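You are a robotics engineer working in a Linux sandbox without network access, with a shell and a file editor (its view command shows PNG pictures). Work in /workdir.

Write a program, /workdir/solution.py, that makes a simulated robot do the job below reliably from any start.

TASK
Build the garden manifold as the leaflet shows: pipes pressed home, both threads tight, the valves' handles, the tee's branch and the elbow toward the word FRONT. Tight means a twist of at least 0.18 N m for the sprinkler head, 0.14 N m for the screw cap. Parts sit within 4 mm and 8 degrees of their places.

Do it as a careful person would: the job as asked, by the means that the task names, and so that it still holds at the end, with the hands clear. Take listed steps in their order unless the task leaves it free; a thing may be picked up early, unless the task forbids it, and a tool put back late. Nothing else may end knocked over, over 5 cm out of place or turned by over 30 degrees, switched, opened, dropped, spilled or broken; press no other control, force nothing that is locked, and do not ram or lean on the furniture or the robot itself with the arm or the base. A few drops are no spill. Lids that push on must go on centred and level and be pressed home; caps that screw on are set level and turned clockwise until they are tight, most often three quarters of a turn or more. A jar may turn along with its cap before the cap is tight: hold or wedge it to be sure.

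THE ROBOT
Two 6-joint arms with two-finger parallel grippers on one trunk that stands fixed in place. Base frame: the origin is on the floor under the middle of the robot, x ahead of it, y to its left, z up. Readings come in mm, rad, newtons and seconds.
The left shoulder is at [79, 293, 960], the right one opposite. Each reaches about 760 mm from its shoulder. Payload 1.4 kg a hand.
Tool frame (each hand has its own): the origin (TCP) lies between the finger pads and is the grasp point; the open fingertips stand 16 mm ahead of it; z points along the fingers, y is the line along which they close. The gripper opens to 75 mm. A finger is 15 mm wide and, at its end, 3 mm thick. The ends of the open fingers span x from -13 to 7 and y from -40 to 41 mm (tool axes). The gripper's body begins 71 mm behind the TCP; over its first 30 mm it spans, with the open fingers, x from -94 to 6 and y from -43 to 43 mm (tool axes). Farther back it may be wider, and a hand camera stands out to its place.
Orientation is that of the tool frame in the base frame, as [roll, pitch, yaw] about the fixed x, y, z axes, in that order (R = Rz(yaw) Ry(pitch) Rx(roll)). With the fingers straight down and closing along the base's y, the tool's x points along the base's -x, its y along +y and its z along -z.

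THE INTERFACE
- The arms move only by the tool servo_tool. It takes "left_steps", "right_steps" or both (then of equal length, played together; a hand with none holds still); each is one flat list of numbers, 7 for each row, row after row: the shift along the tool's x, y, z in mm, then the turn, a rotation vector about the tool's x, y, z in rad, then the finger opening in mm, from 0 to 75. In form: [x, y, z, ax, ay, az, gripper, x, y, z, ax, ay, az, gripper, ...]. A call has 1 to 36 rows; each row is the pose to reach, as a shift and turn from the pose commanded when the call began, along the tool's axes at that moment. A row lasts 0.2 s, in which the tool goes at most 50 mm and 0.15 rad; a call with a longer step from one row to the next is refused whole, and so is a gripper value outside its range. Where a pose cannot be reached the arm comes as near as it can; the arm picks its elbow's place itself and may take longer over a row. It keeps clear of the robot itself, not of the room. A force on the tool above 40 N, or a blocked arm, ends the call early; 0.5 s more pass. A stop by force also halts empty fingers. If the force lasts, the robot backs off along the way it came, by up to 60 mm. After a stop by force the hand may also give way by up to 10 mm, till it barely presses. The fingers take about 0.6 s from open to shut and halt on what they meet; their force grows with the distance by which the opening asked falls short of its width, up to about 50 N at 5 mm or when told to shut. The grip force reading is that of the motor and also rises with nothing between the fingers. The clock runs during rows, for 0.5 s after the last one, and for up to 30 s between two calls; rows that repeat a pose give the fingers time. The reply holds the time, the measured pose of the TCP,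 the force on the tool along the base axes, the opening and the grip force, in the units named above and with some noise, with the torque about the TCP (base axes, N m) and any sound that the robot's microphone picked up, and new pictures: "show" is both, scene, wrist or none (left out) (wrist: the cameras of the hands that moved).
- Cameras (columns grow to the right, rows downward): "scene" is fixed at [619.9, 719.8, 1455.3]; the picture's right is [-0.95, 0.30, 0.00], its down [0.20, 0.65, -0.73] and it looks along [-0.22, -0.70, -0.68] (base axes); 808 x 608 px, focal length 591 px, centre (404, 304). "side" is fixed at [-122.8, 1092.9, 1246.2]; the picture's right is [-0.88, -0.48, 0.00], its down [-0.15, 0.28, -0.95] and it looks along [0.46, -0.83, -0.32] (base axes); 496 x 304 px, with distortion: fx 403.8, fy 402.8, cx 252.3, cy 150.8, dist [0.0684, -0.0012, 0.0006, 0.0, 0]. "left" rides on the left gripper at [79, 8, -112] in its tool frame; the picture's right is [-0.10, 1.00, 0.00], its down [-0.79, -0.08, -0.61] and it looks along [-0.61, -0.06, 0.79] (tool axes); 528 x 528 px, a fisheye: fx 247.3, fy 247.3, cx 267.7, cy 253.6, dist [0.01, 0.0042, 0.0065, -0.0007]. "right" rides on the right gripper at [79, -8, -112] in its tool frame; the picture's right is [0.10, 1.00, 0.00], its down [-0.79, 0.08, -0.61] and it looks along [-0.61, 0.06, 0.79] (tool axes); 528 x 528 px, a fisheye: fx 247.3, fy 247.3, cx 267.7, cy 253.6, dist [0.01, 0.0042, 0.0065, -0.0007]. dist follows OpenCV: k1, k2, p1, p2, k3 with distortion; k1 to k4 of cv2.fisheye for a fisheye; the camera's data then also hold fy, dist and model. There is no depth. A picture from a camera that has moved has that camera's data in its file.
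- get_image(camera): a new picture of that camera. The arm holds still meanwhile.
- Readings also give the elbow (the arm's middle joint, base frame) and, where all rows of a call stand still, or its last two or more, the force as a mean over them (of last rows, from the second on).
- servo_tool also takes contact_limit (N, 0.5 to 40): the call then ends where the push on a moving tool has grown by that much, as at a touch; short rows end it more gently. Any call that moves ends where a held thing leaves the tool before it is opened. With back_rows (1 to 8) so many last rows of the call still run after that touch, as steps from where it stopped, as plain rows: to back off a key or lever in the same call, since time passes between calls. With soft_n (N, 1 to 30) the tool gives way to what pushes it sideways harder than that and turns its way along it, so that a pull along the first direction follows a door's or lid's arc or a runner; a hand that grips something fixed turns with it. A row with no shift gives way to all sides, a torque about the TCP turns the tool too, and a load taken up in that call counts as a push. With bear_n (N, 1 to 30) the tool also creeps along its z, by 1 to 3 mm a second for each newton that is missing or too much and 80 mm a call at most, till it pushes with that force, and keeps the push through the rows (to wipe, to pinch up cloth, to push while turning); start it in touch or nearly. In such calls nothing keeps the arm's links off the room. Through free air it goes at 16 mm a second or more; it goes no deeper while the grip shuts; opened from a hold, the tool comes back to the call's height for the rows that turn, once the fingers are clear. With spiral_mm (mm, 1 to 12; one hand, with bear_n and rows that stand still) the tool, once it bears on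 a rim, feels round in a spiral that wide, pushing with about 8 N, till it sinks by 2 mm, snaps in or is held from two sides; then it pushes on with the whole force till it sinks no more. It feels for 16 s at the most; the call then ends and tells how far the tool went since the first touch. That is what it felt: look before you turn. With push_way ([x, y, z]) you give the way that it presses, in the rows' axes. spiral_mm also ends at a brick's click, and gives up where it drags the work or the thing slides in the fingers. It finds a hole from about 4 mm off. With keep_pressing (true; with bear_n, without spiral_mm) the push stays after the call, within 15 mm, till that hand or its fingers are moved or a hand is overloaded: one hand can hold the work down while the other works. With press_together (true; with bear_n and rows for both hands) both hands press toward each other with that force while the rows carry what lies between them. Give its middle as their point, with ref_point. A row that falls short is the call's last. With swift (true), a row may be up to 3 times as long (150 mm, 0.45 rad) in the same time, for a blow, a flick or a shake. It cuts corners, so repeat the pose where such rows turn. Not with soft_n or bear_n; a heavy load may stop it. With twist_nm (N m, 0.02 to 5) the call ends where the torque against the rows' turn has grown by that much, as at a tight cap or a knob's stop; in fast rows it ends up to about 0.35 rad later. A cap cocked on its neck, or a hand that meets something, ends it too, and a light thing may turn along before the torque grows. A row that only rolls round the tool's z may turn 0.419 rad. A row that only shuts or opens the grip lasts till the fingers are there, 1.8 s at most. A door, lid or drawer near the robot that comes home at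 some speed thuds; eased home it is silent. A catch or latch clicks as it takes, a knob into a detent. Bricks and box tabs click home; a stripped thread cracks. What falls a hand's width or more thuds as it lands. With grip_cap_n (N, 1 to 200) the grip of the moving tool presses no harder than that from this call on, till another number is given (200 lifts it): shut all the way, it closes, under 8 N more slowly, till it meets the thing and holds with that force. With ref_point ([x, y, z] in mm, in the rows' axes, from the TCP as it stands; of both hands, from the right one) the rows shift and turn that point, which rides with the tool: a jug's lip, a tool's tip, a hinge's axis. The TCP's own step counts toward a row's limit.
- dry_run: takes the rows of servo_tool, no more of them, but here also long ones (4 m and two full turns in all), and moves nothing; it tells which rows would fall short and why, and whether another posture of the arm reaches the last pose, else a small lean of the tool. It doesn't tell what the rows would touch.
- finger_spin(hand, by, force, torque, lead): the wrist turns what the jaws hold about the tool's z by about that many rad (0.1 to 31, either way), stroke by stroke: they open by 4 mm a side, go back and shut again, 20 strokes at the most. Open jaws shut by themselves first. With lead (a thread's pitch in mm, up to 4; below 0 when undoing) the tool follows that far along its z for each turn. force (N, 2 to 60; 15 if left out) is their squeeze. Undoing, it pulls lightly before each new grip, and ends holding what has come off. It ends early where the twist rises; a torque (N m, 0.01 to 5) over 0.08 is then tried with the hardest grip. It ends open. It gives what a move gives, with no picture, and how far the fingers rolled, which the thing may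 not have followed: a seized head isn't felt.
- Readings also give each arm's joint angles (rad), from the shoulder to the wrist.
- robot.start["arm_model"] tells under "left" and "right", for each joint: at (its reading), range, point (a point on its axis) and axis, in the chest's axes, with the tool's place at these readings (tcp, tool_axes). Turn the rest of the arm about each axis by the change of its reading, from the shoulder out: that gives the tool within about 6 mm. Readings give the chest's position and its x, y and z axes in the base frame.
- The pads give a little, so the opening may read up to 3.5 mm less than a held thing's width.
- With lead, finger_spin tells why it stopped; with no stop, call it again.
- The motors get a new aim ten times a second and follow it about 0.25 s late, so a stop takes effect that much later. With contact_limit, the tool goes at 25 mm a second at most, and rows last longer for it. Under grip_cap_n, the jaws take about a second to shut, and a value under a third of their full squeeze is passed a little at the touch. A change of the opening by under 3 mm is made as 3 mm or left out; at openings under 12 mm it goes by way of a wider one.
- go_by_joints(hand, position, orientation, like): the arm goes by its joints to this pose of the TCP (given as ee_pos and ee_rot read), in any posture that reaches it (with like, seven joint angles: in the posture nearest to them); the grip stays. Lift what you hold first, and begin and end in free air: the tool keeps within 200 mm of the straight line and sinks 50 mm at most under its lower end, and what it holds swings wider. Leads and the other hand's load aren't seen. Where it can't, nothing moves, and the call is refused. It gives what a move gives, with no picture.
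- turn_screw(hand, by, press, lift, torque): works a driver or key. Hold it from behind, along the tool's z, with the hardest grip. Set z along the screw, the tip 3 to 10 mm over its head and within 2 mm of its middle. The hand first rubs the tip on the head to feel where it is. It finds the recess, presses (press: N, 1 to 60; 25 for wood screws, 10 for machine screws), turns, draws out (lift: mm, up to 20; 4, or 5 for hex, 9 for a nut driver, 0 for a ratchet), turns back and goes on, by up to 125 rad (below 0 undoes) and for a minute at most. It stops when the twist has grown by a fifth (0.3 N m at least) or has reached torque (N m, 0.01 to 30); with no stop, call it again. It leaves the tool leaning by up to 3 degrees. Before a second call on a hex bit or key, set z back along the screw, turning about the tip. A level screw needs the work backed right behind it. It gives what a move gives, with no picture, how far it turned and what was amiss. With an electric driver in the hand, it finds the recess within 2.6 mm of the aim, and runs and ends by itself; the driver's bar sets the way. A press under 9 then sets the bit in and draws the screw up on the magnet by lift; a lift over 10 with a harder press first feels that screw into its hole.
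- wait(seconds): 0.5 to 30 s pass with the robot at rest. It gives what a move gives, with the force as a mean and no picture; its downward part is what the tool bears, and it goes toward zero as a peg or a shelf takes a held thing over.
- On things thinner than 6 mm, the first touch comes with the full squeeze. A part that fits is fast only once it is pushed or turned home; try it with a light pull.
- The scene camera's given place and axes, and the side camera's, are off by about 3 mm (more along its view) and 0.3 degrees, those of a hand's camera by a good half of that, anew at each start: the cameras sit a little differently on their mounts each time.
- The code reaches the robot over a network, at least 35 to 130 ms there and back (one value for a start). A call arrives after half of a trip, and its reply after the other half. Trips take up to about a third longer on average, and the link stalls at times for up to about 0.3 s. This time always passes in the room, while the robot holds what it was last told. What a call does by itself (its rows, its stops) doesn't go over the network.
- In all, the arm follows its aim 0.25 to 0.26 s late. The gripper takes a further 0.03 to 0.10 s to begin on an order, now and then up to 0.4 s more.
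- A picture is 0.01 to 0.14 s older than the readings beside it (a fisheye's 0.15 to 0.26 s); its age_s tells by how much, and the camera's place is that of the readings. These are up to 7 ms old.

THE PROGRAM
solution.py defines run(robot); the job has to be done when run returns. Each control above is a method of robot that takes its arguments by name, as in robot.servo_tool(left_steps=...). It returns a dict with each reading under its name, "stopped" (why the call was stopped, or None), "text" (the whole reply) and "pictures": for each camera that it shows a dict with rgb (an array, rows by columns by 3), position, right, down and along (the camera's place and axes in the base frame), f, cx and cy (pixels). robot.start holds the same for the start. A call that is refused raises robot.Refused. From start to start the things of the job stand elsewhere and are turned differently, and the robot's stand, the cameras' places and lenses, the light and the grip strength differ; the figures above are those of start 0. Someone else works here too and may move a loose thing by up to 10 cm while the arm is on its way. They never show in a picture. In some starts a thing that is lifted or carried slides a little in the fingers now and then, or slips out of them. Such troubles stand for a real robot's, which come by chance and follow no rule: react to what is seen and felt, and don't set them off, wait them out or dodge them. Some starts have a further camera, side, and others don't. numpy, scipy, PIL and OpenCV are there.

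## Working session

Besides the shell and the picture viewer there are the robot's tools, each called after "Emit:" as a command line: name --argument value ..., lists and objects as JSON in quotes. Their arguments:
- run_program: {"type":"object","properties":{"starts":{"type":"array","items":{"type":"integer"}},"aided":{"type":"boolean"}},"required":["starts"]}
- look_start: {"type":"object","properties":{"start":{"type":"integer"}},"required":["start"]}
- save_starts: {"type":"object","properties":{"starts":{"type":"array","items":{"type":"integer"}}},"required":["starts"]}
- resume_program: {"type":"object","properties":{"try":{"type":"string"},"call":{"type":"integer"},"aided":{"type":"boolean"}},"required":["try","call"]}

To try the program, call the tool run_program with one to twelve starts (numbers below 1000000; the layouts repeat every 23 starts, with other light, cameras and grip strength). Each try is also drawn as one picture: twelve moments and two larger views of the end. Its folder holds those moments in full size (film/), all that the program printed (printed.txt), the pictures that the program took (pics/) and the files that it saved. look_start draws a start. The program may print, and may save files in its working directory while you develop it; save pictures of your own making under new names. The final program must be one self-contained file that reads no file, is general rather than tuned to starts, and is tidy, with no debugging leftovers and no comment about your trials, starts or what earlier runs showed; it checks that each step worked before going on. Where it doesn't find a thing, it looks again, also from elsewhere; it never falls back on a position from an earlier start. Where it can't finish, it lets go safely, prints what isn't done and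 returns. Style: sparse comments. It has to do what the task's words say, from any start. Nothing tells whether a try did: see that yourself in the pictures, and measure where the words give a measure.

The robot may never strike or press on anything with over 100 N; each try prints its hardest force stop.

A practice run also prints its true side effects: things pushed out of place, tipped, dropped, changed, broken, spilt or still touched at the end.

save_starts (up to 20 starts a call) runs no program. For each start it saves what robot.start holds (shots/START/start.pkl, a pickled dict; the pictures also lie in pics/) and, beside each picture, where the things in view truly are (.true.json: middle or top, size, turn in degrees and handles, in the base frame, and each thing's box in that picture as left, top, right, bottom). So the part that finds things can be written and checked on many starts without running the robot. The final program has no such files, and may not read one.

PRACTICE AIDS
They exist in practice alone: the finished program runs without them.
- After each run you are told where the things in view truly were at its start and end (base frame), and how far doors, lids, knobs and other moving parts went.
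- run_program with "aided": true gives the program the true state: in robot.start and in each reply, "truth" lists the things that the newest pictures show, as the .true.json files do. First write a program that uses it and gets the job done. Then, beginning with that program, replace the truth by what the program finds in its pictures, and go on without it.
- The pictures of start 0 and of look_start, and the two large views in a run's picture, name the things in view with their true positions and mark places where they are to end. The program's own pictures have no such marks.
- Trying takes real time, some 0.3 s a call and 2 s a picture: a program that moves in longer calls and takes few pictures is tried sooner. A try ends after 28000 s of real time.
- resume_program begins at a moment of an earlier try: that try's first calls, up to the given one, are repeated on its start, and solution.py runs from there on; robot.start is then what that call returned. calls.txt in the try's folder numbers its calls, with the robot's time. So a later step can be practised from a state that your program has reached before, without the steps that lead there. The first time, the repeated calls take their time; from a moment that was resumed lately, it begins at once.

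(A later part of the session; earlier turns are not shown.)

```bash
cd /workdir; ls; wc -l src/*.py
```

```text
D.json
D1.json
armfit.py
calib.pkl
calib.py
calib1.pkl
cam.py
col1.py
col2.py
colours.npy
colours.pkl
dev.py
dv.py
dv2.py
ed.py
exp_common.py
fric.npy
harness.py
kin.py
leaf.py
mk.sh
models_dev.py
o1.txt
o2.txt
pics
pv.py
reg.pkl
reg.py
runs
sheet.py
shots
solution.py
src
start0
t1.py
t2.py
t3.py
t4.py
t5.py
t6.py
t7.py
t8.py
t9.py
v
x1.py
x2.py
x3.py
x4.py
x5.py
x_common.py
x_fric.py
x_fric2.py
x_survey.py
zoom.py
   81 src/a_geometry.py
  146 src/b_shapes.py
   83 src/bb_parts.py
   65 src/c_camera.py
   77 src/cc_colour.py
   76 src/d_outline.py
   54 src/e_kinematics.py
   72 src/f_match.py
   96 src/g_world.py
  190 src/h_arm.py
   60 src/i_clear.py
  100 src/j_grips.py
  259 src/k_find.py
   50 src/l_paths.py
  180 src/m_cell.py
  111 src/n_routes.py
   22 src/o_joints.py
 1722 total
```

```bash
cd /workdir; cat src/a_geometry.py src/b_shapes.py src/bb_parts.py src/c_camera.py src/cc_colour.py
```

```text
from copy import copy
from functools import lru_cache
from itertools import product

import cv2
import numpy as np
from scipy.linalg import block_diag
from scipy.sparse.csgraph import dijkstra
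from scipy.spatial import ConvexHull
from scipy.spatial.transform import Rotation

UP = np.array([0.0, 0.0, 1.0])
DEG = np.pi / 180


class Trouble(Exception):
    """A step has not worked."""


# ---------------------------------------------------------------- rigid poses (4 x 4, mm)

def unit(v):
    v = np.asarray(v, float)
    return v / np.maximum(np.linalg.norm(v, axis=-1, keepdims=True), 1e-12)


def norm(v):
    return np.linalg.norm(v, axis=-1)


def dot(a, b):
    return np.einsum('...i,...i->...', a, b)


def wrap(angle):
    return (angle + np.pi) % (2 * np.pi) - np.pi


def pose(shift=(0, 0, 0), rotation=np.eye(3)):
    shift, rotation = np.asarray(shift, float), np.asarray(rotation, float)
    T = np.zeros(np.broadcast_shapes(shift.shape[:-1], rotation.shape[:-2]) + (4, 4))
    T[..., :3, :3], T[..., :3, 3], T[..., 3, 3] = rotation, shift, 1
    return T


def turn(axis, angle):
    """Pose turned about axis 0, 1 or 2; angle may be an array."""
    angle = np.asarray(angle, float)
    T = np.zeros(angle.shape + (4, 4)) + np.eye(4)
    i, j = (axis + 1) % 3, (axis + 2) % 3
    T[..., i, i] = T[..., j, j] = np.cos(angle)
    T[..., j, i], T[..., i, j] = np.sin(angle), -np.sin(angle)
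    return T


def inverse(T):
    R = np.swapaxes(T[..., :3, :3], -1, -2)
    return pose(-(R @ T[..., :3, 3:])[..., 0], R)


def apply(T, points):
    return np.asarray(points, float) @ np.swapaxes(T[..., :3, :3], -1, -2) + (
        T[..., None, :3, 3] if T.ndim > 2 else T[:3, 3])


def nudged(T, step):
    """T shifted by step[:3] and turned about its own origin by step[3:], in base axes."""
    return pose(T[..., :3, 3] + step[:3], Rotation.from_rotvec(step[3:]).as_matrix() @ T[..., :3, :3])


def offset(T, start):
    """The step that nudges start into T."""
    return np.r_[T[:3, 3] - start[:3, 3], Rotation.from_matrix(T[:3, :3] @ start[:3, :3].T).as_rotvec()]


def shifted(T, shift):
    return pose(T[..., :3, 3] + shift, T[..., :3, :3])


def angle_between(a, b):
    return np.arccos(np.clip(dot(unit(a), unit(b)), -1, 1))


# ---------------------------------------------------------------- shapes

TABLE, WOOD, PLANK, GREY, BLACK, WHITE, YELLOW, ORANGE, GREEN, RED, BLUE, BRASS, ROBOT, HOLE, UNKNOWN = range(15)


def lathe(sections, origin=(0, 0, 0), axis=UP, bores=(0, 0), inside=HOLE):
    """Cones on one axis, each (from, to, radius, radius, material); bores show as discs on the ends."""
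    origin, axis = np.array(origin, float), np.array(axis, float)
    ends = (sections[0][0], sections[-1][1])
    discs = [(z - 0.03, z + 0.03, r, r, inside) for z, r in zip(ends, bores) if r]
    return [('cone', origin + a * axis, origin + b * axis, ra, rb, material)
            for a, b, ra, rb, material in list(sections) + discs]


def block(corners, material):
    return [('block', np.array(corners, float), material)]


def box(xs, ys, zs, material):
    return block([(x, y, z) for x in xs for y in ys for z in zs], material)


def hexagon(zs, radius, material, x=0.0):
    return block([(x + radius * np.sin(k * np.pi / 3), radius * np.cos(k * np.pi / 3), z)
                  for k in range(6) for z in zs], material)


class Shape:
    """A union of cones and convex blocks, which can be ray-cast and outlined."""

    def __init__(self, solids):
        cones = [s[1:] for s in solids if s[0] == 'cone']
        blocks = [s[1:] for s in solids if s[0] == 'block']
        self.a, b = (np.array([c[k] for c in cones]).reshape(-1, 3) for k in (0, 1))
        self.ra, self.rb = (np.array([c[k] for c in cones], float) for k in (2, 3))
        self.axis, self.length = unit(b - self.a), norm(b - self.a)
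        self.side = unit(np.cross(self.axis, [0.48, 0.6, 0.64]))
        self.material = np.array([s[-1] for s in cones + blocks])
        centres = list((self.a + b) / 2)
        radii = list(np.hypot(self.length / 2, np.maximum(self.ra, self.rb)))
        self.planes, edges, self.facets = np.zeros((len(blocks), 20, 4)) + [0, 0, 1, 1e5], [], []
        for k, (corners, _) in enumerate(blocks):
            hull = ConvexHull(corners)
            self.planes[k, :len(hull.equations)] = hull.equations * [1, 1, 1, -1]
            edges += [corners[list(pair)] for pair in sorted(
                tuple(np.intersect1d(hull.simplices[i], hull.simplices[j]))
                for i, near in enumerate(hull.neighbors) for j in near
                if i < j and hull.equations[i, :3] @ hull.equations[j, :3] < 0.9999)]
            self.facets += list(corners[hull.simplices])
            centres.append(corners.mean(0))
            radii.append(norm(corners - centres[-1]).max())
        self.edges = np.array(edges).reshape(-1, 2, 3)
        self.centres, self.radii = np.array(centres), np.array(radii)
        self.points = self.lines(None, 2.5)[0]
        self.centre, self.half = (self.points.min(0) + self.points.max(0)) / 2, np.ptp(self.points, axis=0) / 2
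        self.radius = norm(self.points - self.centre).max()
        grid = self.centre + self.half * np.random.default_rng(0).uniform(-1, 1, (300, 3))
        self.core = grid[self.distances(grid).min(1) < 0]

    def distances(self, points):
        """Signed distance from each point to each solid."""
        z = points @ self.axis.T - dot(self.a, self.axis)
        r = np.sqrt(np.abs(dot(points, points)[:, None] - 2 * points @ self.a.T + dot(self.a, self.a) - z * z))
        side = r - self.ra - (self.rb - self.ra) * np.clip(z / self.length, 0, 1)
        end = np.abs(z - self.length / 2) - self.length / 2
        cones = np.hypot(np.maximum(side, 0), np.maximum(end, 0)) + np.minimum(np.maximum(side, end), 0)
        blocks = [(points @ planes[:, :3].T - planes[:, 3]).max(1) for planes in self.planes]
        return np.column_stack([cones] + blocks)

    def skin(self, spacing):
        """Points all over the surface."""
        points = [self.lines(None, spacing)[0]]
        for a, axis, side, length, ra, rb in zip(self.a, self.axis, self.side, self.length, self.ra, self.rb):
            for s in np.linspace(0, 1, int(length / spacing) + 2)[1:-1]:
                r = ra + s * (rb - ra)
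                angles = np.arange(0, 2 * np.pi, spacing / max(r, spacing))[:, None]
                points.append(a + s * length * axis + r * (np.cos(angles) * side + np.sin(angles) * np.cross(axis, side)))
        for corners in self.facets:
            n = int(norm(corners - np.roll(corners, 1, 0)).max() / spacing) + 1
            points.append(np.array([(i, j, n - i - j) for i in range(n + 1) for j in range(n + 1 - i)]) / n @ corners)
        points = np.concatenate(points)
        points = points[self.distances(points).min(1) > -0.5]
        return points[np.sort(np.unique(np.round(points / spacing), axis=0, return_index=True)[1])]

    def cast(self, eye, rays):
        """Distance and solid that each ray meets first."""
        distance, solid = np.full(len(rays), np.inf), np.full(len(rays), -1)
        to = self.centres - eye
        reach = dot(to, to) - (self.radii + 0.1) ** 2
        ray, hit = np.nonzero(rays @ to.T > np.where(reach > 0, np.sqrt(np.abs(reach)), -np.inf))
        cone = hit < len(self.a)
        t = np.empty(len(ray))
        with np.errstate(all='ignore'):
            t[cone] = self.cast_cones(eye, rays[ray[cone]], hit[cone])
            planes = self.planes[hit[~cone] - len(self.a)]
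            slope = dot(planes[..., :3], rays[ray[~cone], None]) + 1e-12
            cross = (planes[..., 3] - planes[..., :3] @ eye) / slope
            enter, leave = np.where(slope < 0, cross, -np.inf), np.where(slope > 0, cross, np.inf).min(1)
            t[~cone] = np.where((enter.max(1) < leave) & (enter.max(1) > 0), enter.max(1), np.inf)
        order = np.argsort(-t)[np.count_nonzero(np.isinf(t)):]
        distance[ray[order]], solid[ray[order]] = t[order], hit[order]
        return distance, solid

    def cast_cones(self, eye, d, k):
        o, u, ra, rb, length = eye - self.a[k], self.axis[k], self.ra[k], self.rb[k], self.length[k]
        oz, dz, od, oo, slope = dot(o, u), dot(d, u), dot(o, d), dot(o, o), (rb - ra) / length
        r0 = ra + slope * oz
        a, b, c = 1 - dz * dz * (1 + slope * slope), od - oz * dz - slope * dz * r0, oo - oz * oz - r0 * r0
        t = (-b - np.sqrt(b * b - a * c)) / a
        z = oz + t * dz
        options = [np.where((z >= 0) & (z <= length) & (t > 0), t, np.inf)]
        for z, r in ((0, ra), (length, rb)):
            t = (z - oz) / dz
            options.append(np.where((oo + 2 * t * od + t * t - z * z <= r * r) & (t > 0), t, np.inf))
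        return np.min(options, 0)

    def lines(self, eye, spacing):
        """Points and tangents on all rims and edges, and on the cones' flanks as seen from eye."""
        def divide(lengths):
            counts = np.round(lengths / spacing).astype(int)
            index = np.repeat(np.arange(len(counts)), counts)
            return index, ((np.arange(counts.sum()) - (np.cumsum(counts) - counts)[index] + 0.5)
                           / counts[index])[:, None]

        other, b = np.cross(self.axis, self.side), self.a + self.axis * self.length[:, None]
        points, tangents, segments = [], [], [self.edges]
        for centre, r in ((self.a, self.ra), (b, self.rb)):
            k, s = divide(2 * np.pi * r)
            cos, sin = np.cos(2 * np.pi * s), np.sin(2 * np.pi * s)
            points.append(centre[k] + r[k, None] * (cos * self.side[k] + sin * other[k]))
            tangents.append(cos * other[k] - sin * self.side[k])
        if eye is not None:
            o = eye - self.a
            oz = dot(o, self.axis)
            out = o - oz[:, None] * self.axis
            cos = (self.ra + (self.rb - self.ra) / self.length * oz) / np.maximum(norm(out), 1e-6)
            seen, out = np.abs(cos) < 1, unit(out)
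            for sign in (-1, 1):
                way = cos[:, None] * out + sign * np.sqrt(np.abs(1 - cos ** 2))[:, None] * np.cross(self.axis, out)
                segments.append(np.stack([self.a + self.ra[:, None] * way, b + self.rb[:, None] * way], 1)[seen])
        start, end = np.concatenate(segments).transpose(1, 0, 2)
        k, s = divide(norm(end - start))
        return (np.concatenate(points + [start[k] + s * (end - start)[k]]),
                np.concatenate(tangents + [unit(end - start)[k]]))


# ---------------------------------------------------------------- the kit (z along a part, front at -y)

PIPE, FITTING, BORE = 10.8, 13.35, 11.3
FRONT = (0, -1, 0)
OUTLETS = (-170.0, -85.0, 0.0, 85.0, 170.0)
SOCKET_TOP, BOARD_TOP = 73.0, 8.5


def pipe(length, material):
    return lathe([(0, length, PIPE, PIPE, material)], bores=(9.1, 9.1))


def valve(handle):
    return (lathe([(0, 12.4, FITTING, FITTING, GREY), (12.4, 25.8, 19.7, 19.7, BLACK), (25.8, 52, 18.5, 18.5, GREY),
                   (52, 58, 18.5, FITTING, GREY), (58, 78, FITTING, FITTING, GREY)], bores=(BORE, BORE))
            + lathe([(15, 23.8, 9, 9, GREY), (23.8, 34.9, 10.3, 10.3, handle)], (0, 0, 42.3), FRONT)
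            + box((-4, 4), (-34.8, -27.7), (15.5, 69.1), handle))


def elbow():
    solids = (lathe([(0, 26, FITTING, FITTING, GREY)], bores=(BORE, 0))
              + lathe([(14, 39.8, FITTING, FITTING, GREY)], (0, 0, 40), FRONT, (0, BORE)))
    for a in np.radians([15, 45, 75]):
        solids += lathe([(-7, 7, 13.15, 13.15, GREY)], (0, 14 * np.cos(a) - 14, 26 + 14 * np.sin(a)),
                        (0, -np.sin(a), np.cos(a)))
    return solids


def header():
    tees = [(x - 38.7, x + 38.7, FITTING, FITTING, GREY) for x in OUTLETS]
    solids = box(*SLABS['header'][0], PLANK) + lathe(
        [(-229.1, -210.2, 13, 13, BRASS), (-210.2, 211, PIPE, PIPE, GREY)] + tees
        + [(211, 226, FITTING, FITTING, WHITE)], (0, 0, 33.3), (1, 0, 0))
    for x in OUTLETS[:4]:
        solids += lathe([(33.3, SOCKET_TOP, FITTING, FITTING, GREY)], (x, 0, 0), bores=(0, BORE))
    return (solids + hexagon((73, 81.3), 16.5, GREY, OUTLETS[4])
            + lathe([(33.3, 73, FITTING, FITTING, GREY), (81.3, 93.1, 9.8, 9.8, GREY)], (OUTLETS[4], 0, 0), UP, (0, 7)))


def board(name, pegs, radius, height):
    return sum([box(*slab, WOOD) for slab in SLABS[name]]
               + [lathe([(BOARD_TOP, BOARD_TOP + height, radius, radius, WOOD)], (x, y, 0)) for x, y in pegs], [])


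SLABS = {'header': [((-230, 230), (-49.7, 49.7), (0, 17.3))],
         'fittings board': [((-110, 110), (-124.9, 124.9), (0, BOARD_TOP)),
                            ((-58.5, -50.5), (-107.7, -68.7), (BOARD_TOP, 16.6))],
         'pipe board': [((-62.5, 62.5), (-125.6, 125.6), (0, BOARD_TOP))]}
FITTING_PEGS = [(x, 86.9) for x in (-54.5, 0.5, 55.5)] + [(x, 3.9) for x in (-82.5, -27.5, 27.5, 82.5)]
PIPE_PEGS = [(-32, 94), (32, 61), (-32, 31), (32, -2), (-32, -32), (32, -65), (-32, -95)]
SHAPES = {name: Shape(solids) for name, solids in {
    'header': header(),
    'fittings board': board('fittings board', FITTING_PEGS, 10, 12),
    'pipe board': board('pipe board', PIPE_PEGS, 8, 16),
    'long pipe': pipe(115, WHITE),
    'short pipe': pipe(80, GREY),
    'stub pipe': pipe(62, BLACK),
    'blue valve': valve(BLUE),
    'red valve': valve(RED),
    'tee': (lathe([(0, 10.1, 13.5, 13.5, BLACK), (10.1, 78, FITTING, FITTING, GREY)], bores=(BORE, BORE))
            + lathe([(0, 39.6, FITTING, FITTING, GREY)], (0, 0, 39.4), FRONT, (0, BORE))),
    'elbow': elbow(),
    'adaptor': (lathe([(0, 23.4, FITTING, FITTING, GREY), (32.7, 46.4, 9.7, 9.7, GREY)], bores=(BORE, 6.7))
                + hexagon((23.4, 32.7), 17.9, GREY)),
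    'hose tail': lathe([(0, 27, FITTING, FITTING, ORANGE), (27, 30.6, FITTING, 7.1, ORANGE),
                        (30.6, 55, 7.1, 7.1, ORANGE)], bores=(BORE, 5)),
    'sprinkler head': lathe([(0, 17.3, 15.9, 15.9, GREEN), (17.3, 22.3, 15.9, 9, GREEN), (22.3, 30.3, 9, 9, GREEN),
                             (30.3, 41.5, 6, 6, ORANGE), (41.5, 42, 11, 11, ORANGE), (42, 45, 11, 1, ORANGE)],
                            bores=(10, 0)),
    'screw cap': lathe([(0, 17.6, 15.6, 15.6, YELLOW), (17.6, 19, 15.6, 13, YELLOW)], bores=(10, 0)),
    'stop end': lathe([(0, 25.6, FITTING, FITTING, WHITE), (25.6, 29.5, FITTING, 1, WHITE)], bores=(BORE, 0)),
    'washer': lathe([(0, 3, 15.5, 15.5, BLACK)], bores=(10.5, 10.5), inside=UNKNOWN),
}.items()}
FINGER = np.array([(6.4, 0, 14.7), (-5.6, 0, 15.3), (-23.4, 0, -6.9), (-44.7, 0, -46.7), (15, 0, -68),
                   (5.2, 2.2, 16.1), (3.5, 25.2, -49.9), (15.1, 17, -65.7), (-46.5, 8.7, -50)])


@lru_cache(None)
def gripper(gap):
    return Shape(sum((block((FINGER + [0, gap / 2, 0]) * [1, side, 1], ROBOT) for side in (-1, 1)),
                     box((-95, -8), (-50, 50), (-200, -62), ROBOT)))


# ---------------------------------------------------------------- cameras

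class View:
    """A picture with its lens; T is the camera's pose."""

    def __init__(self, picture):
        axes = np.column_stack([picture[k] for k in ('right', 'down', 'along')])
        self.T = pose(picture['position'], Rotation.from_matrix(axes).as_matrix())
        self.focal = np.array([picture['f'], picture.get('fy', picture['f'])])
        self.middle = np.array([picture['cx'], picture['cy']])
        self.fisheye = picture.get('model') == 'fisheye'
        self.dist = np.array(picture.get('dist', np.zeros(5)), float)
        self.rgb = np.asarray(picture['rgb'], np.float32)
        self.size, self.palette, self.hands = np.array(self.rgb.shape[1::-1]), None, []

    @property
    def eye(self):
        return self.T[:3, 3]

    def moved(self, move):
        """The same picture as if the robot had been elsewhere by this motion."""
        view = copy(self)
        view.T, view.hands = move @ self.T, [Body('hand', hand.shape, move @ hand.T) for hand in self.hands]
        return view

    def project(self, points, T=None):
        p = apply(inverse(self.T if T is None else T), points)
        xy, z, k = p[..., :2], p[..., 2:], self.dist
        if self.fisheye:
            r = norm(xy)[..., None] + 1e-9
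            angle = np.arctan2(r, z)
            a = np.minimum(angle, 1.3) ** 2
            xy = xy / r * angle * (1 + a * (k[0] + a * (k[1] + a * (k[2] + a * k[3]))))
        else:
            xy = xy / np.maximum(z, 1e-3)
            a = np.minimum(dot(xy, xy), 1.0)[..., None]
            xy = xy * (1 + a * (k[0] + a * k[1]))
        return xy * self.focal + self.middle

    def rays(self, pixels):
        xy, k = (np.asarray(pixels, float) - self.middle) / self.focal, self.dist
        bent = r = norm(xy)[..., None] + 1e-9
        for _ in range(4):
            a = np.minimum(r, 1.3) ** 2
            r = bent / (1 + a * (k[0] + a * (k[1] + self.fisheye * a * (k[2] + a * k[3]))))
        angle = r if self.fisheye else np.arctan(r)
        return np.concatenate([xy / bent * np.sin(angle), np.cos(angle)], -1) @ self.T[:3, :3].T

    def inside(self, pixels, margin=3):
        good = ((pixels > margin) & (pixels < self.size - 1 - margin)).all(-1)
        return good & (norm(pixels - self.middle) < 272 - margin) if self.fisheye else good

    def may_show(self, body):
        to = body.centre - self.eye
        return norm(to) < 330 + body.shape.radius and (
            angle_between(to, self.T[:3, 2]) < 1.1 + body.shape.radius / norm(to))


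def sample(image, pixels):
    flat = np.asarray(pixels, np.float32).reshape(-1, 2)
    padded = np.resize(flat, (len(flat) // 1024 + 1, 1024, 2))
    values = cv2.remap(image, padded, None, cv2.INTER_LINEAR, borderMode=cv2.BORDER_REPLICATE)
    return values.reshape((-1,) + image.shape[2:])[:len(flat)].reshape(pixels.shape[:-1] + image.shape[2:])


# ---------------------------------------------------------------- colours

# material, weight, mean of (log brightness, red - green, blue - green) against the table, Cholesky factor
COLOURS = (
    (TABLE, 0.13, -0.45, 0.03, -0.07, 0.193, -0.002, 0.02, -0.009, -0.013, 0.032),
    (TABLE, 0.86, -0.02, 0, -0.01, 0.135, -0.004, 0.015, 0.011, -0.008, 0.022),
    (TABLE, 0.01, 0.04, -0.08, 0.1, 0.101, -0.002, 0.015, 0.004, -0.008, 0.032),
    (WOOD, 0.39, -0.81, 0.18, -0.21, 0.233, 0.018, 0.032, 0.008, -0.016, 0.03),
    (WOOD, 0.61, -0.44, 0.2, -0.28, 0.159, -0.025, 0.031, -0.012, 0.008, 0.038),
    (PLANK, 0.41, -1.3, 0.19, -0.13, 0.42, -0.045, 0.052, 0.055, -0.049, 0.04),
    (PLANK, 0.59, -0.85, 0.22, -0.1, 0.16, 0.023, 0.047, -0.006, -0.028, 0.025),
    (GREY, 0.05, -0.97, 0.1, -0.12, 0.495, 0, 0.065, -0.012, -0.077, 0.056),
    (GREY, 0.67, -1.01, -0.04, 0.08, 0.234, -0.027, 0.043, 0.033, -0.039, 0.032),
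    (GREY, 0.28, -0.4, -0.1, 0.15, 0.243, 0.011, 0.03, -0.009, -0.02, 0.024),
    (BLACK, 0.54, -1.84, 0.15, -0.19, 0.298, -0.006, 0.039, -0.006, -0.033, 0.049),
    (BLACK, 0.46, -1.42, 0.08, -0.1, 0.408, 0.008, 0.072, 0.002, -0.098, 0.045),
    (WHITE, 0.7, -0.62, 0.03, -0.04, 0.216, -0.011, 0.029, 0.011, -0.02, 0.028),
    (WHITE, 0.3, 0.06, -0.03, 0.06, 0.145, -0.004, 0.018, 0.013, -0.011, 0.021),
    (YELLOW, 0.14, -1.19, 0.2, -1.36, 0.203, 0.007, 0.045, 0.05, -0.086, 0.199),
    (YELLOW, 0.86, -0.49, 0.1, -1.26, 0.245, -0.039, 0.03, 0.184, 0.06, 0.224),
    (ORANGE, 0.65, -1.22, 0.63, -0.92, 0.241, 0.033, 0.056, 0.007, -0.116, 0.123),
    (ORANGE, 0.35, -0.57, 0.53, -0.59, 0.215, -0.082, 0.072, 0.033, -0.02, 0.164),
    (GREEN, 1, -1.32, -0.5, -0.47, 0.265, -0.048, 0.132, 0.056, 0.017, 0.065),
    (RED, 0.74, -1.44, 1.12, -0.19, 0.183, 0.032, 0.113, 0.033, 0.007, 0.073),
    (RED, 0.26, -1.11, 1.11, -0.01, 0.242, -0.062, 0.128, 0.026, -0.005, 0.036),
    (BLUE, 0.56, -1.24, -0.22, 0.54, 0.202, -0.031, 0.085, 0.034, -0.071, 0.041),
    (BLUE, 0.44, -1.07, -0.37, 0.66, 0.235, -0.002, 0.086, 0.032, -0.049, 0.037),
    (BRASS, 0.63, -1.11, 0.27, -0.93, 0.341, -0.016, 0.04, 0.02, 0.023, 0.137),
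    (BRASS, 0.37, -0.24, 0.12, -0.69, 0.245, -0.064, 0.039, 0.218, -0.092, 0.14),
    (HOLE, 1, -1.74, -0.09, 0.11, 0.312, -0.003, 0.052, 0.01, -0.04, 0.041),
)
LEVELS = 56


def table_white(view):
    """Colour of the lit table top, by which all other colours are judged."""
    grid = np.stack(np.meshgrid(np.arange(20, 510, 3.0), np.arange(10, 300, 3.0)), -1).reshape(-1, 2)
    rays = view.rays(grid)
    x, y, _ = (view.eye + rays * (TABLE_Z - view.eye[2]) / np.minimum(rays[:, 2:], -0.1)).T
    colours = sample(view.rgb, grid[view.inside(grid) & (x > 250) & (x < 620) & (np.abs(y) < 600)])
    light = colours.mean(1)
    table = colours[light > 0.72 * np.percentile(light, 90)]
    unclipped = table[table.max(1) <= max(245, np.percentile(table.max(1), 15))]
    tint = np.median(unclipped / unclipped.mean(1, keepdims=True), 0)
    return tint * np.percentile(table.mean(1), 70)


class Palette:
    """How well a colour of one camera suits each material, from 0 to 1."""

    def __init__(self, view):
        steps = 255 * ((np.arange(LEVELS) + 0.5) / LEVELS) ** 2
        rgb = np.stack(np.meshgrid(steps, steps, steps, indexing='ij'), -1).reshape(-1, 3)
        r, g, b = np.log(rgb / table_white(view) + 0.06).T
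        hues = np.stack([(r + g + b) / 3, r - g, b - g], -1)
        density = np.zeros((LEVELS ** 3, UNKNOWN + 1), np.float32)
        for material, weight, *numbers in COLOURS:
            L = np.zeros((3, 3))
            L[np.tril_indices(3)] = numbers[3:]
            z = (hues - numbers[:3]) @ np.linalg.inv(L).T
            density[:, material] += weight / np.linalg.det(L) * (1 + dot(z, z) / 7) ** -5
        self.table = density / (density.max(1, keepdims=True) + 0.3)
        clipped = (rgb.max(1) > 245) & (rgb.min(1) > 200)
        self.table[np.ix_(clipped, [TABLE, WHITE, GREY])] = 1, 1, 0.1
        self.table[:, BLACK] = np.maximum(self.table[:, BLACK], 0.6 * self.table[:, HOLE])
        self.table[:, ROBOT] = self.table[:, [BLACK, HOLE]].max(1)
        self.table[:, HOLE] = np.clip(-0.4 - hues[:, 0], 0, 1)

    @staticmethod
    def index(rgb):
        r, g, b = np.moveaxis((np.sqrt(np.maximum(rgb, 0) / 255.1) * LEVELS).astype(np.int32), -1, 0)
        return (r * LEVELS + g) * LEVELS + b

    def suits(self, rgb, material):
        return self.table[self.index(rgb), material]
```

```bash
cd /workdir; cat src/d_outline.py src/e_kinematics.py src/f_match.py src/g_world.py
```

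```text
# ---------------------------------------------------------------- outlines of known things in a picture

TABLE_Z = 720.0


class Body:
    def __init__(self, name, shape, T, holder=None):
        self.name, self.shape, self.T, self.holder = name, shape, T, holder
        self.slots = self.anchor = None
        self.sureness = 0.0

    @property
    def centre(self):
        return apply(self.T, self.shape.centre)

    def storey(self):
        return self.holder.storey() + 1 if isinstance(self.holder, Body) else 0


def cast(bodies, eye, rays):
    """Distance, body and material that each ray meets first; the background is body -1."""
    distance, owner, material = np.full(len(rays), np.inf), np.full(len(rays), -1), np.full(len(rays), UNKNOWN)
    for k, body in enumerate(bodies):
        to = body.centre - eye
        reach = to @ to - body.shape.radius ** 2 - 1
        near = np.flatnonzero(rays @ to > np.sqrt(reach)) if reach > 0 else np.arange(len(rays))
        if len(near):
            R = body.T[:3, :3]
            t, solid = body.shape.cast((eye - body.T[:3, 3]) @ R, rays[near] @ R)
            first = t < distance[near]
            near = near[first]
            distance[near], owner[near], material[near] = t[first], k, body.shape.material[solid[first]]
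    return distance, owner, material


class Outline:
    """Visible edge points of some bodies among all; normals point from the body's surface outward."""

    def __init__(self, view, bodies, among, step=3.0):
        eye, rows = view.eye, [np.zeros((0, 9))]
        for body in bodies:
            distance = max(norm(body.centre - eye) - body.shape.radius / 2, 90.0)
            spacing = float(np.clip(step * distance / view.focal[0], 1.0, 6.0)) * (1 + (body.shape.radius > 100))
            local, tangents = body.shape.lines(apply(inverse(body.T), eye), spacing)
            rows.append(np.c_[local, tangents @ body.T[:3, :3].T, np.full(len(local), among.index(body)),
                              np.arange(len(local)), np.full(len(local), spacing)])
        rows = np.concatenate(rows)
        self.among, self.local, self.owner = among, rows[:, :3], rows[:, 6].astype(int)
        self.index, self.spacing = rows[:, 7].astype(int), rows[:, 8]
        points = self.points()
        self.pixels = view.project(points)
        along = view.project(points + 0.05 * rows[:, 3:6]) - self.pixels
        self.length = np.minimum(norm(along) / 0.05 * self.spacing, 8.0)
        self.normals = unit(along) @ [[0, 1], [-1, 0]]
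        self.keep(view.inside(self.pixels))
        depth = norm(self.points() - eye)
        sides = self.pixels + np.array([-0.4, 0.4, -2.2, 2.2])[:, None, None] * self.normals
        distance, owner, material = (a.reshape(4, -1) for a in cast(among, eye, view.rays(sides.reshape(-1, 2))))
        gap = np.where(owner[:2] == self.owner, np.abs(distance[:2] - depth), np.inf)
        own, every = (gap + 1e3 * (material[:2] >= HOLE)).argmin(0), np.arange(len(depth))
        self.normals *= (1 - 2 * own)[:, None]
        self.inner, self.outer = material[own, every], material[1 - own, every]
        slack = 1.5 + 0.3 * np.sqrt(depth)
        self.keep((gap[own, every] < slack) & (distance[:2].min(0) > depth - slack) & (self.inner != self.outer)
                  & (material[:2] == material[2:]).all(0) & ((self.outer != ROBOT) | (self.inner == ROBOT)))

    def keep(self, chosen):
        for name, value in vars(self).items():
            if isinstance(value, np.ndarray):
                setattr(self, name, value[chosen])

    def points(self):
        T = np.array([body.T for body in self.among])[self.owner]
        return (T[:, :3, :3] @ self.local[..., None])[..., 0] + T[:, :3, 3]


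# ---------------------------------------------------------------- the arms' geometry

SIDES = {'left': 1.0, 'right': -1.0}
JOINT_LOW = np.array([-2.5, -1.536, 0.30, -1.536, -1.536, -2.059])
JOINT_HIGH = np.array([2.5, 2.059, 3.054, 1.536, 1.536, 2.059])
UPPER_ARM, FOREARM, FOREARM_BEND = 264.0, np.hypot(245, 60), np.arctan2(60, 245)
JOINT_AXES = (2, 1, 1, 1, 0, 2)
FINGERS_DOWN = turn(1, np.pi)
WRIST_TO_TOOL = pose([-44, 0, -166.3]) @ FINGERS_DOWN


def shoulder(hand):
    return np.array([60.0, 300 * SIDES[hand], 960.0])


def links(hand, q):
    """Frames of the six joints and of the tool."""
    q = np.asarray(q, float) + [0, 0, 0, -np.pi, 0, 0]
    steps = (shoulder(hand), (20, 0, 0), (0, 0, UPPER_ARM), (-60, 0, 245), (0, 0, -74), (0, 0, 0))
    frames = [np.eye(4)]
    for k in range(6):
        frames.append(frames[-1] @ pose(steps[k]) @ turn(JOINT_AXES[k], q[..., k]))
    return frames[1:] + [frames[-1] @ WRIST_TO_TOOL]


def solve_joints(hand, T):
    """Joint angles for tool poses, and how far each pose is inside the arm's limits (rad)."""
    wrist = T @ inverse(WRIST_TO_TOOL)
    x, y, z = np.moveaxis(wrist[..., :3, 3] - shoulder(hand), -1, 0)
    bearing = np.arctan2(y, x)
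    M = turn(2, -bearing) @ wrist
    pitch = np.arctan2(M[..., 0, 2], M[..., 2, 2])
    r, z = np.hypot(x, y) - 20 + 74 * np.sin(pitch), z + 74 * np.cos(pitch)
    cos = (r * r + z * z - UPPER_ARM ** 2 - FOREARM ** 2) / (2 * UPPER_ARM * FOREARM)
    bend = np.arccos(np.clip(cos, -1, 1))
    lean = np.arctan2(r, z) - np.arctan2(FOREARM * np.sin(bend), UPPER_ARM + FOREARM * np.cos(bend))
    q = np.stack([bearing, lean, bend + FOREARM_BEND, pitch + np.pi - lean - bend - FOREARM_BEND,
                  np.arcsin(np.clip(-M[..., 1, 2], -1, 1)), np.arctan2(M[..., 1, 0], M[..., 1, 1])], -1)
    margin = np.minimum(q - JOINT_LOW, JOINT_HIGH - q).min(-1)
    return q, np.minimum(margin, np.where(cos < 1, bend - 0.2, 0.8 - cos))


def jacobian(hand, q):
    """Shift of the TCP and turn of the tool for each joint's turn."""
    frames = links(hand, q)
    axes = np.array([frame[:3, k] for frame, k in zip(frames, JOINT_AXES)])
    return np.c_[np.cross(axes, frames[6][:3, 3] - np.array(frames)[:6, :3, 3]), axes].T


def leaning(heading, tilt):
    """Tool pointing down, its fingers raised by tilt toward the heading."""
    return turn(2, heading) @ turn(1, -np.asarray(tilt)) @ FINGERS_DOWN


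# ---------------------------------------------------------------- matching outlines to a picture

class Matches:
    """The picture's edges across each outline point, weighed by contrast and by the colours on both sides."""

    def __init__(self, view, outline, reach):
        self.view, self.outline = view, outline
        steps, normals = np.arange(-reach - 2.5, reach + 2.6, 0.5), outline.normals
        self.start = view.project(outline.points())
        line = self.start[:, None] + steps[:, None] * normals[:, None]
        aside = 0.8 * normals[:, None, ::-1] * [1, -1]
        rgb = (sample(view.rgb, line + aside) + sample(view.rgb, line - aside)) / 2
        linear = 255 * (rgb / 255) ** 1.7
        slope = norm(linear[:, 2:] - linear[:, :-2])
        slope = (slope[:, 2:] + 2 * slope[:, 1:-1] + slope[:, :-2]) / 4
        before, here, after = slope[:, 1:-3], slope[:, 2:-2], slope[:, 3:-1]
        peak = (here > before) & (here >= after)
        self.offsets = steps[4:-4] + peak * 0.25 * (before - after) / np.minimum(before - 2 * here + after, -1e-6)
        light = rgb[:, 4:-4].mean(-1)
        contrast = here / (1.7 * ((light + 10) / 255) ** 0.7 * (light + 40))
        index, table = view.palette.index(rgb), view.palette.table
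        own, other = outline.inner[:, None], outline.outer[:, None]
        inner = table[index[:, :-8], own]
        outer = np.where(other == UNKNOWN, 1 - 0.6 * table[index[:, 8:], own], table[index[:, 8:], other])
        self.strength = (peak * contrast ** 2 / (contrast ** 2 + np.where(own == WHITE, 0.06, 0.1) ** 2) * np.minimum(contrast / 0.6 + 0.6, 1.2)
                         * (0.08 + 0.92 * inner ** 0.4) * (0.3 + 0.7 * outer ** 0.3))

    def residuals(self, pixels, sigma):
        """For each point at pixels: the way to its edge and the trust in that."""
        way = self.offsets - dot(pixels - self.start, self.outline.normals)[:, None]
        weights = self.strength * np.exp(-0.5 * (way / np.reshape(sigma, (-1, 1))) ** 2)
        total = weights.sum(1) + 1e-9
        return dot(weights, way) / total, total / (total + 0.15) * np.minimum(1, dot(weights, self.strength) / total)

    def support(self, body):
        """Share of the body's visible outline that the picture bears out, and that outline's length."""
        own = self.outline.owner == self.outline.among.index(body)
        length = self.outline.length * own
        trust = self.residuals(self.view.project(self.outline.points()), 1.0)[1]
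        return (trust @ length) / (length.sum() + 1e-6), length.sum()


def twist_rows(view, outline):
    """Pixels of the outline's points, and how each moves across its edge for a twist about the base's origin."""
    points = outline.points()
    pixels = view.project(points + np.vstack([np.zeros(3), 0.01 * np.eye(3)])[:, None])
    G = dot(pixels[1:] - pixels[0], outline.normals).T / 0.01
    return pixels[0], np.c_[G, np.cross(points, G)]


def about(point):
    """Turns a twist about this point into one about the base's origin."""
    A = np.eye(6)
    A[:3, 3:] = np.cross(point, np.eye(3)).T
    return A


def both_axes(T):
    return np.kron(np.eye(2), T[:3, :3])


def about_middle(body, covariance):
    """A covariance about the body's middle as one about its origin."""
    A = about(body.centre - body.T[:3, 3])
    return A @ covariance @ A.T


def spread(shift, angle):
    """Covariance of a pose from its deviations in mm and degrees."""
    return np.diag(np.r_[np.broadcast_to(shift, 3), np.broadcast_to(angle, 3) * DEG] ** 2)


# ---------------------------------------------------------------- what is known of the room and the arms

class World:
    """A Kalman filter over the arms' errors and the poses of all things."""

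    def __init__(self):
        self.x, self.P = np.zeros(0), np.zeros((0, 0))
        self.arms, self.bodies = {}, []

    def extend(self, mean, covariance):
        slots = len(self.x) + np.arange(len(mean))
        self.x, self.P = np.r_[self.x, mean], block_diag(self.P, covariance)
        return slots

    def put(self, body, T, covariance, holder=None):
        """Starts the body's estimate anew at T; it and the covariance are kept in the frame of any holder."""
        if body.slots is None:
            body.slots = self.extend(np.zeros(6), covariance)
        if body not in self.bodies:
            self.bodies.append(body)
        self.x[body.slots] = self.P[body.slots] = self.P[:, body.slots] = 0
        self.P[np.ix_(body.slots, body.slots)] = covariance
        body.holder, body.anchor, body.T = holder, inverse(holder.T) @ T if holder else T, T

    def doubt(self, body, covariance):
        self.P[np.ix_(body.slots, body.slots)] += covariance

    def forget(self, body):
        if body in self.bodies:
            self.bodies.remove(body)
        body.holder = None

    def measure(self, arm, body, T):
        """Takes in that the arm's camera, from where it is thought to be, has seen the body at T."""
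        S = np.linalg.solve(about(body.T[:3, 3]), self.sensitivity(body) - arm.sensitivity(camera=True))
        gain = self.P @ S.T @ np.linalg.inv(S @ self.P @ S.T + spread(3, 0.8))
        self.x, self.P = self.x + gain @ offset(T, body.T), self.P - gain @ S @ self.P
        self.refresh()

    def refresh(self):
        for arm in self.arms.values():
            arm.T = arm.true_pose(arm.q, arm.lash)
        for body in sorted(self.bodies, key=Body.storey):
            T = nudged(body.anchor, self.x[body.slots])
            body.T = body.holder.T @ T if body.holder else T

    def sensitivity(self, body):
        """The body's twist for each change of the state."""
        if isinstance(body.holder, Body):
            S = self.sensitivity(body.holder)
        else:
            S = body.holder.sensitivity() if body.holder else np.zeros((6, len(self.x)))
        if body.slots is not None:
            S[:, body.slots] = about(body.T[:3, 3]) @ (both_axes(body.holder.T) if body.holder else np.eye(6))
        return S

    def observe(self, arm, view, skip=()):
        """Fits the state to a picture; returns each body's support in it."""
        prior, hands = self.x.copy(), [other.hand_body() for other in self.arms.values()]
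        own = hands[list(self.arms.values()).index(arm)]
        among = self.bodies + hands
        view.T, view.hands = arm.camera(), hands
        wanted = [body for body in self.bodies if body not in skip and view.may_show(body)] + [own] * (arm.gap > 60)
        covariance = self.P
        for stage, floor in enumerate((2.0, 1.3, 0.9)):
            outline = Outline(view, wanted, among) if stage != 1 else outline
            outline.keep((outline.inner != ROBOT) | (outline.pixels[:, 1] < 305))
            seen = [(body, outline.owner == among.index(body)) for body in wanted]
            relative = [self.sensitivity(body) - arm.sensitivity(camera=True) for body in wanted]
            rows, sigma = twist_rows(view, outline)[1], np.zeros(len(outline.owner))
            for (body, own_points), S in zip(seen, relative):
                sigma[own_points] = dot(rows[own_points] @ (S @ covariance @ S.T), rows[own_points])
            sigma = np.clip(np.sqrt(sigma) * 0.6 ** stage, floor, 6.0 / 2 ** stage)
            matches = Matches(view, outline, np.ceil(2 * sigma.max(initial=1.5)))
            for _ in range(3):
                pixels, rows = twist_rows(view, outline)
                way, trust = matches.residuals(pixels, sigma)
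                weights = trust * outline.length / 3 / np.maximum(sigma, 1) ** 2
                H, g = np.zeros_like(self.P), np.zeros_like(self.x)
                for (body, own_points), S in zip(seen, relative):
                    J, A = rows[own_points], about(body.centre)
                    information = J.T @ (J * weights[own_points, None])
                    blunt = np.linalg.inv(np.eye(6) + information @ A @ MODEL_ERROR @ A.T)
                    H += S.T @ blunt @ information @ S
                    g += S.T @ blunt @ J.T @ (weights * way)[own_points]
                gain = np.linalg.solve(np.eye(len(g)) + self.P @ H, self.P)
                self.x = prior + gain @ (g + H @ (self.x - prior))
                self.refresh()
                view.T, own.T = arm.camera(), arm.T
        self.P = (gain + gain.T) / 2
        return {body: matches.support(body) for body in wanted}


MODEL_ERROR = spread(0.15, 0.25)
```

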